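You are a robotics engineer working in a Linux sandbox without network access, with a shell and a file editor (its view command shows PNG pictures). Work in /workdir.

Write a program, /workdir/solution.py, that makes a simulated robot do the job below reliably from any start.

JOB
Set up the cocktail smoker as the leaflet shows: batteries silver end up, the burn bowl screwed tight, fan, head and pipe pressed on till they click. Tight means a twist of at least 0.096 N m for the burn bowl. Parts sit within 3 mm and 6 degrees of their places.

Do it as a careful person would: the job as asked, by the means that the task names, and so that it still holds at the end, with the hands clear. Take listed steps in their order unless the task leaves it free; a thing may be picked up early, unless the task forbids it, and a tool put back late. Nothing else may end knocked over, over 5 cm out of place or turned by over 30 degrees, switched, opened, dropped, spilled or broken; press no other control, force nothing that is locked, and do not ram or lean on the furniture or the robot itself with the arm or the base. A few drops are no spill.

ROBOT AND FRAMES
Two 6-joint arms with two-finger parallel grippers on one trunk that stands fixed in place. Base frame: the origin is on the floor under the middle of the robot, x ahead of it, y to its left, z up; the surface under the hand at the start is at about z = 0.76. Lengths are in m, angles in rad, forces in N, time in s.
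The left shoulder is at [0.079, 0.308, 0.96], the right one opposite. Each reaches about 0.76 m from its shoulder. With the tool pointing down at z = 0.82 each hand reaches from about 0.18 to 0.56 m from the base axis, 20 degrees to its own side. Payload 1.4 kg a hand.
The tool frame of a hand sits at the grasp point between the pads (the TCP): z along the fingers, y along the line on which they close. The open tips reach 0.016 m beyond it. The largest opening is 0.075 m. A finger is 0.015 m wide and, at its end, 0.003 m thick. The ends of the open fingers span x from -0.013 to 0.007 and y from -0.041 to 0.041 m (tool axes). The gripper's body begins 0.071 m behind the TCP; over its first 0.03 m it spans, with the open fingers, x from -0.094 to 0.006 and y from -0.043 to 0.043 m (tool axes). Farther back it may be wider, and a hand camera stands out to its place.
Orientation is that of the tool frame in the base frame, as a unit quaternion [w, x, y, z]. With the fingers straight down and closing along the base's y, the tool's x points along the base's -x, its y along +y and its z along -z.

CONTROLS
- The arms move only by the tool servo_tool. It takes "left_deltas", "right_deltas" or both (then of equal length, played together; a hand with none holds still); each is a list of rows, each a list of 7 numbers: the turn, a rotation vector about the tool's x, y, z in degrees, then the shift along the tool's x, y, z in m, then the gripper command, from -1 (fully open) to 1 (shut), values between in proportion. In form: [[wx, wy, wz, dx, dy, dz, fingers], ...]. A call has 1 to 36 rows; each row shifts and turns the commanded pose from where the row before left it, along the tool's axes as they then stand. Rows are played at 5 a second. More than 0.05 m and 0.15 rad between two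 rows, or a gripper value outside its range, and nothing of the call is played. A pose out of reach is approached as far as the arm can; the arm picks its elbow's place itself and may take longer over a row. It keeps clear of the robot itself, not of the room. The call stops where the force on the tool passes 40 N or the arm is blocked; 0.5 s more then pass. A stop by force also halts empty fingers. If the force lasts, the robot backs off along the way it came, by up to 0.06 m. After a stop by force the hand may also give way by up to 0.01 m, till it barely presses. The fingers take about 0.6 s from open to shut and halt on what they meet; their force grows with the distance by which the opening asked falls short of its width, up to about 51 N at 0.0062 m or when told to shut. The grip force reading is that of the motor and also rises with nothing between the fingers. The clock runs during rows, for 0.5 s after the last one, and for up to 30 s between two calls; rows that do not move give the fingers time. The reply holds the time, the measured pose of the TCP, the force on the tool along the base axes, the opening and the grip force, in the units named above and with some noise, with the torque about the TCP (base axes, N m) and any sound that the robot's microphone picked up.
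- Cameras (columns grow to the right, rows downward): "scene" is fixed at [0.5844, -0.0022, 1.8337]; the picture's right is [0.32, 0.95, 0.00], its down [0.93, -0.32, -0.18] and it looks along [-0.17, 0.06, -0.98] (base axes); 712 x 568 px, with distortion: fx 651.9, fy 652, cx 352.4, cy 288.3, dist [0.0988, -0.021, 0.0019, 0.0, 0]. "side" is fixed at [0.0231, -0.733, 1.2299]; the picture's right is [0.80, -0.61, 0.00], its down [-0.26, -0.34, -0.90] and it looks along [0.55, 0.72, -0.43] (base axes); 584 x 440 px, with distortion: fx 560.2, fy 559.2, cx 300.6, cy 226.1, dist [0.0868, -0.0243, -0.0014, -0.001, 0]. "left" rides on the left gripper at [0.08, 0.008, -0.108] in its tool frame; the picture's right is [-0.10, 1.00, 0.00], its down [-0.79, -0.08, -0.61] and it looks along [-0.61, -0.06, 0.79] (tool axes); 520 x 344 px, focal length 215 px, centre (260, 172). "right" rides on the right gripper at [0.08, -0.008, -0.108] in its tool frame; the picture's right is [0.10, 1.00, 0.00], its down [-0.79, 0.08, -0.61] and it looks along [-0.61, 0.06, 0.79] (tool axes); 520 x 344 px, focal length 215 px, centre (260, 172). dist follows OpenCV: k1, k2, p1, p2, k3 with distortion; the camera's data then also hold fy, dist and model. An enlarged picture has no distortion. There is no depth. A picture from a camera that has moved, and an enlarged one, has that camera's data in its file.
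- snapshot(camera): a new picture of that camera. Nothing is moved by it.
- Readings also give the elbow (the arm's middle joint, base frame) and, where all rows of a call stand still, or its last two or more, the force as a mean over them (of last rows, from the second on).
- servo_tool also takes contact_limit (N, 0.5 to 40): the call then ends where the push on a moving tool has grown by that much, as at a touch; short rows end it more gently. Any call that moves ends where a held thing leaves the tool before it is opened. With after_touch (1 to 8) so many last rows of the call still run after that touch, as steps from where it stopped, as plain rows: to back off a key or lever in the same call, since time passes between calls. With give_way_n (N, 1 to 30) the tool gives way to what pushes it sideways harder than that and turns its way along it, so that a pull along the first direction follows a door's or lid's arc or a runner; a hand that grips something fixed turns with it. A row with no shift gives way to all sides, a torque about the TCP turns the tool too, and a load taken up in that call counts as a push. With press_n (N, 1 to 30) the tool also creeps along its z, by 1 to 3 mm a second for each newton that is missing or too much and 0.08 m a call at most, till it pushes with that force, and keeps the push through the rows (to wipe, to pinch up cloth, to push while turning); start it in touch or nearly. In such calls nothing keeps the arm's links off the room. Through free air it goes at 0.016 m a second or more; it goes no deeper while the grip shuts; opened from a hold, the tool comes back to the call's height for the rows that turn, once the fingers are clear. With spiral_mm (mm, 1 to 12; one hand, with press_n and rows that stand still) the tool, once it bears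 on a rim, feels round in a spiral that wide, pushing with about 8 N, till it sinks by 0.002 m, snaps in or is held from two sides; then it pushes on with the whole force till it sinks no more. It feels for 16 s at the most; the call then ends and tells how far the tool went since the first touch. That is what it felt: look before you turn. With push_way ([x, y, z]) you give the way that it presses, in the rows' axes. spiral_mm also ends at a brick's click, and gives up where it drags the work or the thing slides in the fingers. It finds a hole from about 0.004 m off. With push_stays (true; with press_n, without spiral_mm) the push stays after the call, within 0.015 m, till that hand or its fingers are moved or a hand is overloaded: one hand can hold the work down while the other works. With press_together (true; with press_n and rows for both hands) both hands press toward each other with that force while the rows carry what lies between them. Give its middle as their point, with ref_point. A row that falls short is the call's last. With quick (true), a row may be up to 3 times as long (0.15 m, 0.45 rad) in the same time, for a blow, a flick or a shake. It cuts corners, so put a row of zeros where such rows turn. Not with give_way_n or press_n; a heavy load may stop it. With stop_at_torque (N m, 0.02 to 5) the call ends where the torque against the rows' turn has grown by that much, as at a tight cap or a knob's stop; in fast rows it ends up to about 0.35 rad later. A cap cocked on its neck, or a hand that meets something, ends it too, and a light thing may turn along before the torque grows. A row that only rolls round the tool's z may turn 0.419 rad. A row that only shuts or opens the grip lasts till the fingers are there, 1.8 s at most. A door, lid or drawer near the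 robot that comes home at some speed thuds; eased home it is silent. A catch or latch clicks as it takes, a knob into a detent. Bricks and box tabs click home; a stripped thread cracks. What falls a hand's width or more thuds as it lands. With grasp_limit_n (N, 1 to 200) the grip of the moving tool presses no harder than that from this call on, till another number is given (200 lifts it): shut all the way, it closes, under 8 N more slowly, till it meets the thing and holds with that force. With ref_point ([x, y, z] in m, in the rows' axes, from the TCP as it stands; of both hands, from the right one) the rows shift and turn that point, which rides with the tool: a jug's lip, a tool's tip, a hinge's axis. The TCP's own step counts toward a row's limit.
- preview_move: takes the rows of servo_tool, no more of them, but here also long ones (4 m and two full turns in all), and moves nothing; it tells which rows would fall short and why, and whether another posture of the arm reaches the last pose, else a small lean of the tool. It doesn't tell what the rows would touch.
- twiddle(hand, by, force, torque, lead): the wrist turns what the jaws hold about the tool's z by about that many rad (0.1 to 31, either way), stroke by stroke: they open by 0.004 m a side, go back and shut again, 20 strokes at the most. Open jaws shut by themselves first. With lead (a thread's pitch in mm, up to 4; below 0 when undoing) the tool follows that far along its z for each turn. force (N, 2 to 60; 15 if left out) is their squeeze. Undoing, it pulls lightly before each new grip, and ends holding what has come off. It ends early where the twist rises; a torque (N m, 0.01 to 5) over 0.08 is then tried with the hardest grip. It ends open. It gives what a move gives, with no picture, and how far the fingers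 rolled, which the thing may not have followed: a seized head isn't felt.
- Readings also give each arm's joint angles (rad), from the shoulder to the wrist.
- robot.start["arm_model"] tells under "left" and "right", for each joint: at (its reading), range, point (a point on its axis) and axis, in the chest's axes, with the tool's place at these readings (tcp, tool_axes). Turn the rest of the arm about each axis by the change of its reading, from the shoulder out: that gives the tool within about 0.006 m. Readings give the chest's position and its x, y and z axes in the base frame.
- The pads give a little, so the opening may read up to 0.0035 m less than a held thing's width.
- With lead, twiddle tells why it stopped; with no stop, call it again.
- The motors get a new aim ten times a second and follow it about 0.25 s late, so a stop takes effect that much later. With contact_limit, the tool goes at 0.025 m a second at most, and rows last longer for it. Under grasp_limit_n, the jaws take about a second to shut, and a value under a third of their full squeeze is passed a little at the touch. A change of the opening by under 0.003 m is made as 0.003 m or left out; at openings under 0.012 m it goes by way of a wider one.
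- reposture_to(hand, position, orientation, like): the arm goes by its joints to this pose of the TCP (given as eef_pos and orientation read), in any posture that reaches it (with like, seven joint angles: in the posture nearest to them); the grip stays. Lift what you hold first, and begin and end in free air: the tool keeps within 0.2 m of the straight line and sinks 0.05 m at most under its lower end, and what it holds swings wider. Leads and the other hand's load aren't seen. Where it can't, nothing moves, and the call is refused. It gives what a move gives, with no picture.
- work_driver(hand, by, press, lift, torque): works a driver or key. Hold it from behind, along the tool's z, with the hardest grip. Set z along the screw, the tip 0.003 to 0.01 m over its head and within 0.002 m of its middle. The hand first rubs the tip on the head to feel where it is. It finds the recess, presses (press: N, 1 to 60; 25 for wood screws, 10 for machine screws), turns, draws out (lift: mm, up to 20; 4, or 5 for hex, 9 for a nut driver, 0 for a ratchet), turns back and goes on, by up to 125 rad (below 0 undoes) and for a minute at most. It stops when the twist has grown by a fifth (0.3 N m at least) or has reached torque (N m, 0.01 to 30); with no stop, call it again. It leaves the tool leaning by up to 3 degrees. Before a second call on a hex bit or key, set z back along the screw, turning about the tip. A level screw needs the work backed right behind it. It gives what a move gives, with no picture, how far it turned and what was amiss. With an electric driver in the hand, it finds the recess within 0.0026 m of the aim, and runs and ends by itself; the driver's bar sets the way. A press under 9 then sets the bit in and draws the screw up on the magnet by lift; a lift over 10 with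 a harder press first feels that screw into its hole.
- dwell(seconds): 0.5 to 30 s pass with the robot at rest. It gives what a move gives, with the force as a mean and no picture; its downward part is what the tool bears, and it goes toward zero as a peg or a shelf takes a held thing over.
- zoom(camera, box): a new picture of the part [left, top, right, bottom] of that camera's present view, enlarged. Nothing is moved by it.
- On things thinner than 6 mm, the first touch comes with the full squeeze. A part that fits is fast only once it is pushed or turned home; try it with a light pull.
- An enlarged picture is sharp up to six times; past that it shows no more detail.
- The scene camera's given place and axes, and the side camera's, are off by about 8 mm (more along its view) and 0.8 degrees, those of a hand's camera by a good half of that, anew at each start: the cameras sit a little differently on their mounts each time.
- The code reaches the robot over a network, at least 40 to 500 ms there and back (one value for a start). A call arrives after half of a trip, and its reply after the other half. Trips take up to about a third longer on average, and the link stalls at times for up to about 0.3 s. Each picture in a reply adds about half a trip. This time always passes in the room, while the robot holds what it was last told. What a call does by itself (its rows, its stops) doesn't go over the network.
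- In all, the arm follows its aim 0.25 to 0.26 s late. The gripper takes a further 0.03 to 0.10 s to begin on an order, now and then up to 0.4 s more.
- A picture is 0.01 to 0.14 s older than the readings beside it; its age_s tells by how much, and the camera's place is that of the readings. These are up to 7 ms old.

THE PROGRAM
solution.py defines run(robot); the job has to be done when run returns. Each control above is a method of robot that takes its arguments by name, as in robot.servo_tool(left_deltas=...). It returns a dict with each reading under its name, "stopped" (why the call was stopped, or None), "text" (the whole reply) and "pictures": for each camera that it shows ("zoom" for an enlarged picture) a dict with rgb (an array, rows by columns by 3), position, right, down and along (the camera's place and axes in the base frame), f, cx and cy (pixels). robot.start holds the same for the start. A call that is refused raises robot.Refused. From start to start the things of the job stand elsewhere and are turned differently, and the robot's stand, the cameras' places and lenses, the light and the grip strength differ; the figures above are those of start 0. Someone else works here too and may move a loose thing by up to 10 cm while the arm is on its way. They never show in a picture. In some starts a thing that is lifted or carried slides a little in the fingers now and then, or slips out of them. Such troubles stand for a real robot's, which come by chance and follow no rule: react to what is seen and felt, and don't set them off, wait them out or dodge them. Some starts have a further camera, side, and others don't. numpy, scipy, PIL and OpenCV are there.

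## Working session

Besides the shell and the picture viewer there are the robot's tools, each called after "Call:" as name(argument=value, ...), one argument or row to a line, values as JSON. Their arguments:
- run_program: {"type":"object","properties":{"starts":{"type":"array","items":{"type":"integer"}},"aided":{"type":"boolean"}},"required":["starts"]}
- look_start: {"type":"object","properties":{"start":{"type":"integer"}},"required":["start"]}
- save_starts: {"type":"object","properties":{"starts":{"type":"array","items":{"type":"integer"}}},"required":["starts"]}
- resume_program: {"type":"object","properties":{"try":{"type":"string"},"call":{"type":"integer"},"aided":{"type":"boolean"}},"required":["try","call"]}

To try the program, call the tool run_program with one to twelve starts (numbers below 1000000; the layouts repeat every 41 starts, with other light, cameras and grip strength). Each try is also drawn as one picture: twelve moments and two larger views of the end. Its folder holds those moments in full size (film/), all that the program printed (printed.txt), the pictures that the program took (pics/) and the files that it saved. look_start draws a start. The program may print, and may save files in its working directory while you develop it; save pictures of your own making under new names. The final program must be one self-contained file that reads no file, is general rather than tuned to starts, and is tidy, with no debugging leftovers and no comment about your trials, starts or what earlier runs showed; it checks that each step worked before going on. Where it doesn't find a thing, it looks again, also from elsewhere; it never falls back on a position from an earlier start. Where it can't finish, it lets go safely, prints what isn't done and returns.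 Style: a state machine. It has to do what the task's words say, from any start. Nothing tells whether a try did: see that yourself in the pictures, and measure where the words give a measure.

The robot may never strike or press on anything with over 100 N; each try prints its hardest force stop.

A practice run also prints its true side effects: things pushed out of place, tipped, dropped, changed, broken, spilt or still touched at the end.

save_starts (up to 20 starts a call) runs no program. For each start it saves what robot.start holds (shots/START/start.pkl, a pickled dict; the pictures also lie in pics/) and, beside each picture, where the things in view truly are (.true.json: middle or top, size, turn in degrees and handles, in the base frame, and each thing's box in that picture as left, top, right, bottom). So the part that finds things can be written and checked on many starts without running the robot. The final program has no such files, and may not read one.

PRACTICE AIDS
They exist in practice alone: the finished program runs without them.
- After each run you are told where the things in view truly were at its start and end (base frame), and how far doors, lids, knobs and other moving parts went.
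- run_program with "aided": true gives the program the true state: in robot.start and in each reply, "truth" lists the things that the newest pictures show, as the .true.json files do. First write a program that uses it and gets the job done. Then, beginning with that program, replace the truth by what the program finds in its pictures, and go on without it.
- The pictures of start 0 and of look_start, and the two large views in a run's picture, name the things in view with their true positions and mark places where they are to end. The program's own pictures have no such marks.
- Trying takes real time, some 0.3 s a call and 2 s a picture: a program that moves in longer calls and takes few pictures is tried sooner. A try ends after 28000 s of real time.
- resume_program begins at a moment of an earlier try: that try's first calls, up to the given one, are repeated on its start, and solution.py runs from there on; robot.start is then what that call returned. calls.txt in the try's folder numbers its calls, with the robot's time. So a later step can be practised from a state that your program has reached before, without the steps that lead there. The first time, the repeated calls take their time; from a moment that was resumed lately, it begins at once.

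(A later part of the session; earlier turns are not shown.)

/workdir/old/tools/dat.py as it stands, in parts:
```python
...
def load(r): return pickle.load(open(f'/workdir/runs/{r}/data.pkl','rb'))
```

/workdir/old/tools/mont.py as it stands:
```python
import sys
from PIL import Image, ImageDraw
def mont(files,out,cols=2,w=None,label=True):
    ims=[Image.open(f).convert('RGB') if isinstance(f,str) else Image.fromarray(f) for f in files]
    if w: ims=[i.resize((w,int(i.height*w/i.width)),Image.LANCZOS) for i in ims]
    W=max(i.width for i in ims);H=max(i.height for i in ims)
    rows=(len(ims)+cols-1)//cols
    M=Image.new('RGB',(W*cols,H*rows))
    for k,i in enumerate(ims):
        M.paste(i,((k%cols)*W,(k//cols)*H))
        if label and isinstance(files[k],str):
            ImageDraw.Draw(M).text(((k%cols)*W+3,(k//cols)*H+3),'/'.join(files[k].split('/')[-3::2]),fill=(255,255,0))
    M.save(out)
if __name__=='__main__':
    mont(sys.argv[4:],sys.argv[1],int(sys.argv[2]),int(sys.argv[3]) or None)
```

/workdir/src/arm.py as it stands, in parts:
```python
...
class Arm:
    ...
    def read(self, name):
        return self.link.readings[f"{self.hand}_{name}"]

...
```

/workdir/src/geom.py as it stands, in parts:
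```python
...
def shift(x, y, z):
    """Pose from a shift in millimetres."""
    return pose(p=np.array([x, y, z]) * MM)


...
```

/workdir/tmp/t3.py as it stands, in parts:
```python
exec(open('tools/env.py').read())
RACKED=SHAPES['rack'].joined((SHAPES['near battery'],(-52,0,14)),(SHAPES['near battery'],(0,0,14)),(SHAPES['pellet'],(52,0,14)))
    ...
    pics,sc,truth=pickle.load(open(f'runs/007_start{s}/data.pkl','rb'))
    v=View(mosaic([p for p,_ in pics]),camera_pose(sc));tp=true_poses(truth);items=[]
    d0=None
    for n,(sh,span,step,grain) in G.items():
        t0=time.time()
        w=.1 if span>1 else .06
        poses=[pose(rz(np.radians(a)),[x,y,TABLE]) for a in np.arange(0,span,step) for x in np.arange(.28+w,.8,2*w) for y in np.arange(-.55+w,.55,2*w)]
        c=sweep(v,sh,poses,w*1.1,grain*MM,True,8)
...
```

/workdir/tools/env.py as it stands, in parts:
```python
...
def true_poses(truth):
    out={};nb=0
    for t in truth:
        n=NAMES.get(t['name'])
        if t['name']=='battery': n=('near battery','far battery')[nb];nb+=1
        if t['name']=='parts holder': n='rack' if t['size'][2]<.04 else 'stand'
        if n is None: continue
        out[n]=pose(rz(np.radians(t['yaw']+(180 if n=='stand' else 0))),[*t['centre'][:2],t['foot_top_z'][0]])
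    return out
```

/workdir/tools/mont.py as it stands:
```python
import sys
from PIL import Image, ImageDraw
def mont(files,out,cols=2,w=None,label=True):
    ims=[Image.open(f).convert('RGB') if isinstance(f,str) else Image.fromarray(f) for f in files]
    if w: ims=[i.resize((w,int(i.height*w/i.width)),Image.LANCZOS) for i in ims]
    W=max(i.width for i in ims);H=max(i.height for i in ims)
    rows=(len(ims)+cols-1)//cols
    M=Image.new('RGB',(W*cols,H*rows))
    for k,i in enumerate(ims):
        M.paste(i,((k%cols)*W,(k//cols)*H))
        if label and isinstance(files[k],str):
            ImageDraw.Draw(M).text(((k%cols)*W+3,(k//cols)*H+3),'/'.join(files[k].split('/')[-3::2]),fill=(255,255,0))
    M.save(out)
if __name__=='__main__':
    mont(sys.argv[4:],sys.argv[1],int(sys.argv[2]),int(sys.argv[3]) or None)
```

```bash
cd /workdir && python - <<'E'
import pickle
for s in range(12):
    pics,sc,truth=pickle.load(open(f'runs/007_start{s}/data.pkl','rb'))
    al={}
    for _,t in pics+[(0,truth)]:
        for x in t or []: al[(x['name'],tuple(x['centre']))]=x
    print(s,len(truth),len(al),sorted(set(k[0] for k in al)) if len(al)<14 else '',[x['size'] for x in al.values() if x['name']=='parts holder'])
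E
```

```text
0 14 14  [[0.16, 0.052, 0.028], [0.172, 0.056, 0.062]]
1 15 15  []
2 16 17  [[0.16, 0.052, 0.028]]
3 14 16  [[0.16, 0.052, 0.028]]
4 16 16  []
5 15 15  [[0.16, 0.052, 0.028], [0.172, 0.056, 0.062]]
6 14 16  [[0.16, 0.052, 0.028], [0.172, 0.056, 0.062]]
7 16 16  []
8 15 15  []
9 13 15  [[0.16, 0.052, 0.028], [0.172, 0.056, 0.062]]
10 15 15  []
11 15 17  [[0.16, 0.052, 0.028], [0.172, 0.056, 0.062]]
```

```bash
cd /workdir && python - <<'E'
import pickle
for s in (1,2,4):
    pics,sc,truth=pickle.load(open(f'runs/007_start{s}/data.pkl','rb'))
    print(s,[(x['name'],x['size']) for x in truth if 'holder' in x['name'] or x['name'] not in 'battery,oak pellet,rocks glass,ice ball,smoke dome,fan wheel,smoker head,burn bowl,smoke pipe,ice mould,smoker board'])
E
```

```text
Traceback (most recent call last):
  File "<stdin>", line 4, in <module>
KeyError: 'size'
```

```bash
cd /workdir && python - <<'E'
import pickle
for s in (1,2,4):
    pics,sc,truth=pickle.load(open(f'runs/007_start{s}/data.pkl','rb'))
    print(s,[(x['name'],x.get('size')) for x in truth if 'holder' in x['name'] or x['name'] not in 'battery,oak pellet,rocks glass,ice ball,smoke dome,fan wheel,smoker head,burn bowl,smoke pipe,ice mould,smoker board'])
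E
```

```text
1 [('saucer', [0.15, 0.148, 0.02]), ('top left island unit drawer', None), ('hibiscus bottle', [0.048, 0.048, 0.106])]
2 [('saucer', [0.15, 0.148, 0.02]), ('top left island unit drawer', None), ('hibiscus bottle', [0.048, 0.048, 0.106]), ('parts holder', [0.16, 0.052, 0.028]), ('leaflet', [0.42, 0.136, 0.29])]
4 [('saucer', [0.15, 0.148, 0.02]), ('hibiscus bottle', [0.048, 0.048, 0.106]), ('top left island unit drawer', None), ('leaflet', [0.42, 0.136, 0.29])]
```

```bash
cd /workdir && python - <<'E'
s=open('tools/env.py').read()
s=s.replace("""        if n is None: continue
""","""        if n is None or 'centre' not in t: continue
""").replace("""    return out
""","""    if 'rack' not in out and 'pellet' in out: out['rack']=out['pellet']@shift(-52,0,-14)
    if 'stand' not in out and 'pipe' in out: out['stand']=out['pipe']@shift(0,0,-14)
    return out
""")
open('tools/env.py','w').write(s)
s=open('tmp/t3.py').read()
s=s.replace("tp=true_poses(truth)","tp=true_poses(truth);[tp.setdefault(k,x) for _,t in pics for k,x in true_poses(t or []).items()]").replace("        t0=time.time()\n","        t0=time.time()\n        if n not in tp: print(s,n,'no truth');continue\n")
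open('tmp/t3.py','w').write(s)
E
(python tmp/t3.py 1 2 3 4 5 > tmp/o1.txt 2>&1 & python tmp/t3.py 7 6 8 9 10 11 > tmp/o2.txt 2>&1; wait); cat tmp/o1.txt tmp/o2.txt | sort -s -k2,2
```

```text
1 board 4.3s [ 0.  0. -6.] 0 0.77* 0.33 0.31 0.29 0.29 0.26 
2 board 4.6s [ 0.  0. -4.] 0 0.74* 0.54* 0.34 0.32 0.27 0.27 
3 board 4.8s [ 0.  0. -1.] 0 0.70* 0.32 0.29 0.26 0.23* 0.20 
4 board 3.7s [  0.   0. -10.] 0 0.72* 0.33 0.29 0.26 0.22 0.21 
5 board 3.6s [0. 0. 9.] 0 0.73* 0.40 0.34 0.32 0.27 0.23 
7 board 3.8s [0. 0. 5.] 0 0.70* 0.30 0.27 0.27 0.26 0.24 
6 board 3.6s [0. 0. 3.] -1 0.74* 0.36 0.32 0.31 0.29* 0.28 
8 board 5.7s [ 0.  0. -3.] 0 0.76* 0.33 0.33 0.31 0.29* 0.29 
9 board 4.1s [ 0.  0. -2.] 0 0.70* 0.29* 0.28 0.28 0.26 0.23 
10 board 3.8s [0. 0. 3.] 0 0.75* 0.34* 0.27 0.26 0.25 0.22 
11 board 3.3s [0. 0. 0.] 1 0.80* 0.33* 0.30 0.29 0.29 0.27 
1 bowl 0.4s [ 2.  1. -1.] 108 0.82* 0.82* 0.65 0.65 0.52 0.52 
2 bowl 0.5s [-1.  1. -1.] 99 0.81* 0.70 0.53 0.51 0.43 0.42 
3 bowl 0.4s [-0.  0. -1.] 108 0.82* 0.70 0.70 0.57* 0.52 0.51 
4 bowl 0.5s [-2.  6. -1.] 88 0.74* 0.74* 0.65 0.64 0.64 0.51 
5 bowl 0.4s [-2. -5.  0.] 73 0.65* 0.64* 0.63 0.46 0.44 0.43 
7 bowl 0.6s [-0. -3. -0.] 67 0.90* 0.62 0.62 0.59* 0.53 0.52 
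6 bowl 0.4s [-4. -4. -0.] 81 0.87* 0.87* 0.71 0.71 0.51 0.51 
8 bowl 0.4s [-3.  1. -1.] 90 0.77* 0.76* 0.64 0.63 0.57 0.51 
9 bowl 0.3s [ 2. -0. -1.] 104 0.82* 0.62 0.62 0.52* 0.51 0.48 
10 bowl 0.4s [-4.  0. -0.] 86 0.82* 0.82* 0.62 0.62 0.58 0.55 
11 bowl 0.4s [ 5. -4. -1.] 100 0.90* 0.89* 0.70 0.70 0.55 0.55 
1 dome 0.1s [-2. -0.  0.] 70 0.82* 0.54 0.40 0.35 0.34 0.33 
2 dome 0.1s [-2. -0.  0.] 80 0.75* 0.44 0.44 0.40 0.39 0.36 
3 dome 0.2s [0. 0. 1.] 68 0.81* 0.48 0.44 0.41 0.37 0.35 
4 dome 0.1s [-6. -1. -2.] 66 0.62* 0.49 0.38 0.33 0.33 0.33 
5 dome 0.1s [ 0. 10.  0.] 92 0.69* 0.44 0.37 0.36 0.34* 0.34 
7 dome 0.2s [1. 4. 2.] 94 0.64* 0.48 0.42* 0.40 0.37 0.36 
6 dome 0.1s [ 2. -0.  1.] 113 0.74* 0.50 0.35 0.31 0.30 0.28 
8 dome 0.2s [-1. -1. -1.] 82 0.70* 0.48 0.41 0.38 0.37 0.35 
9 dome 0.1s [-4.  0. -1.] 103 0.62* 0.38 0.35 0.33 0.33 0.31 
10 dome 0.1s [3. 0. 0.] 82 0.66* 0.53 0.42 0.39 0.38 0.32 
11 dome 0.1s [-5.  1.  2.] 109 0.83* 0.53* 0.52 0.42 0.40 0.36 
1 fan 1.4s [ 1.  1. -0.] 145 0.89* 0.88* 0.88* 0.68* 0.43* 0.41* 
2 fan 1.5s [-1.  1. -0.] 72 0.90* 0.90* 0.90* 0.41 0.41* 0.39 
3 fan 1.4s [0. 1. 0.] 145 0.87* 0.86* 0.86* 0.86* 0.49 0.48* 
4 fan 1.5s [-2.  4. -1.] 72 0.90* 0.90* 0.89* 0.44* 0.44* 0.42 
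5 fan 1.4s [-2. -0.  0.] 108 0.94* 0.94* 0.94* 0.42 0.41 0.39 
7 fan 1.7s [-0.  0.  0.] 73 0.87* 0.87* 0.87* 0.45* 0.43* 0.35 
6 fan 1.4s [-2.  0. -0.] 108 0.89* 0.89* 0.89* 0.44 0.42 0.42* 
8 fan 1.4s [-2.  0. -0.] 108 0.89* 0.89* 0.89* 0.88* 0.40 0.36 
9 fan 0.7s [-0.  0. -0.] 108 0.88* 0.88* 0.88* 0.88* 0.88* 0.39* 
10 fan 1.3s [-2.  1.  0.] 107 0.90* 0.90* 0.90* 0.89* 0.45* 0.43* 
11 fan 1.3s [ 1. -3.  0.] 110 0.90* 0.89* 0.89* 0.89* 0.40* 0.38* 
1 glass 0.2s [ 0. -1. -0.] 119 0.54* 0.47 0.43 0.42 0.41 0.37 
2 glass 0.2s [-1. -0. -2.] 90 0.63* 0.62* 0.39 0.38 0.36 0.36 
3 glass 0.2s [-0.  1. -2.] 108 0.62* 0.45 0.43 0.40 0.32 0.32 
4 glass 0.2s [-5. -1. -1.] 88 0.49* 0.39 0.35 0.32 0.32 0.28 
5 glass 0.2s [-1.  6.  1.] 62 0.79* 0.45 0.42 0.40 0.39 0.37 
7 glass 0.3s [-1.  3. -0.] 78 0.76* 0.41 0.37 0.34 0.32 0.29 
6 glass 0.4s [ 144. -243.   -0.] 124 0.40 0.38 0.37 0.34 0.32 0.30 WRONG
8 glass 0.4s [-1. -1. -3.] 85 0.71* 0.39 0.36 0.31 0.30 0.30 
9 glass 0.3s [-3. -1. -0.] 103 0.58* 0.35 0.32 0.30 0.29 0.29 
10 glass 0.4s [ 2.  2. -0.] 89 0.59* 0.38 0.36 0.34 0.31 0.28 
11 glass 0.2s [-3. -2. -2.] 105 0.59* 0.42 0.37 0.36 0.33 0.32 
1 head 1.6s [2. 0. 1.] 1 0.82* 0.82* 0.81* 0.55 0.47 0.46 
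2 head 1.4s [-0.  1. -1.] 1 0.73* 0.73* 0.73* 0.49 0.48 0.38 
3 head 2.2s [0. 0. 0.] -1 0.72* 0.72* 0.71* 0.49 0.48 0.47 
4 head 1.6s [-2.  4. -3.] 1 0.70* 0.70* 0.49 0.49 0.49 0.46* 
5 head 1.6s [-5. -2. -1.] 0 0.68* 0.68* 0.68* 0.54 0.54 0.46 
7 head 1.9s [ 1. -2.  1.] 0 0.65* 0.65* 0.47 0.47 0.45 0.42 
6 head 2.0s [-2. -2.  2.] 0 0.77* 0.77* 0.56 0.53 0.53 0.53* 
8 head 2.2s [-1.  0. -2.] 1 0.69* 0.68* 0.68* 0.51 0.47 0.47 
9 head 1.3s [ 0. -1. -2.] 0 0.64* 0.64* 0.54 0.54 0.53 0.52 
10 head 1.4s [-3.  0.  0.] -1 0.75* 0.75* 0.71* 0.57 0.57 0.55 
11 head 1.2s [ 4. -4.  1.] 0 0.70* 0.70* 0.69* 0.54 0.52 0.37 
1 mould 0.4s [-1.  0. -0.] 132 0.80* 0.54 0.54 0.48 0.44 0.43 
2 mould 0.5s [-2. -1. -1.] 121 0.89* 0.53 0.52* 0.49 0.47 0.46 
3 mould 0.5s [-0.  1. -1.] 88 0.82* 0.82* 0.50 0.49 0.45 0.35 
4 mould 0.4s [-3. -2. -2.] 88 0.73* 0.73* 0.51 0.49 0.41 0.40 
5 mould 0.4s [0. 9. 0.] 70 0.94* 0.54 0.53 0.51 0.46 0.42 
7 mould 0.6s [-1.  5.  0.] 62 0.91* 0.51 0.47 0.44 0.39* 0.36 
6 mould 0.6s [ 2.  1. -0.] 106 0.86* 0.86* 0.51 0.45 0.44 0.43 
8 mould 0.6s [-1. -1. -0.] 87 0.90* 0.53 0.48 0.45 0.43 0.40 
9 mould no truth
10 mould no truth
11 mould 0.4s [-4. -0. -1.] 110 0.79* 0.47 0.45 0.42* 0.41 0.40 
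1 rack 2.7s [ 2.  1. -3.] 0 0.70* 0.60 0.56 0.50 0.40* 0.38 
2 rack 2.7s [-1.  1. -1.] 0 0.75* 0.64 0.56 0.56 0.45 0.41 
3 rack 2.8s [-0. -0. -2.] 0 0.72* 0.57 0.55 0.47* 0.44 0.41 
4 rack 2.7s [-3.  4. -2.] 1 0.70* 0.61 0.57 0.52 0.43 0.42 
5 rack 2.8s [-1. -3.  2.] 0 0.82* 0.74 0.55 0.51 0.47 0.38 
7 rack 2.5s [ 0. -2.  4.] 0 0.75* 0.67 0.55 0.52 0.43 0.42* 
6 rack 2.6s [-2. -4.  2.] -1 0.72* 0.59 0.56 0.42 0.41 0.40 
8 rack 3.6s [-2.  0. -1.] 0 0.77* 0.63 0.63 0.40 0.40 0.38 
9 rack 3.0s [ 1.  1. -0.] 1 0.76* 0.62 0.62 0.56 0.47 0.42* 
10 rack 2.4s [-2. -2.  2.] -1 0.77* 0.64 0.54 0.43 0.42 0.39 
11 rack 2.5s [ 3. -2. -2.] 1 0.73* 0.64 0.55 0.50 0.45 0.42 
1 stand 1.4s [ 1.  3. -0.] 0 0.57* 0.56 0.45 0.42 0.41 0.38 
2 stand 1.5s [-1.  1. -2.] 0 0.72* 0.67 0.50 0.46 0.46 0.44 
3 stand 1.4s [0. 0. 1.] 0 0.63* 0.60 0.58* 0.54 0.50 0.39 
4 stand 1.4s [-4.  4. -2.] 1 0.66* 0.61 0.38 0.36 0.31 0.31 
5 stand 1.6s [ 4. -2.  0.] 0 0.68* 0.66 0.54 0.39 0.32 0.32 
7 stand 1.8s [ 2. -3.  2.] 1 0.64* 0.61 0.47 0.42 0.42 0.37* 
6 stand 2.0s [-2. -3.  0.] 0 0.75* 0.66 0.55 0.49 0.33* 0.31 
8 stand 1.4s [-0. -1. -3.] 1 0.75* 0.69 0.45 0.42* 0.38 0.33 
9 stand 1.4s [ 1.  1. -1.] 0 0.63* 0.53 0.43 0.42 0.41 0.41 
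10 stand 1.4s [-1. -5.  1.] 0 0.72* 0.67 0.45 0.39* 0.34 0.33 
11 stand 1.9s [5. 0. 1.] 1 0.76* 0.71 0.58 0.57 0.34 0.34 
```

```bash
cd /workdir && python tmp/t3.py 6 >/dev/null
```

```text
(no output)
```

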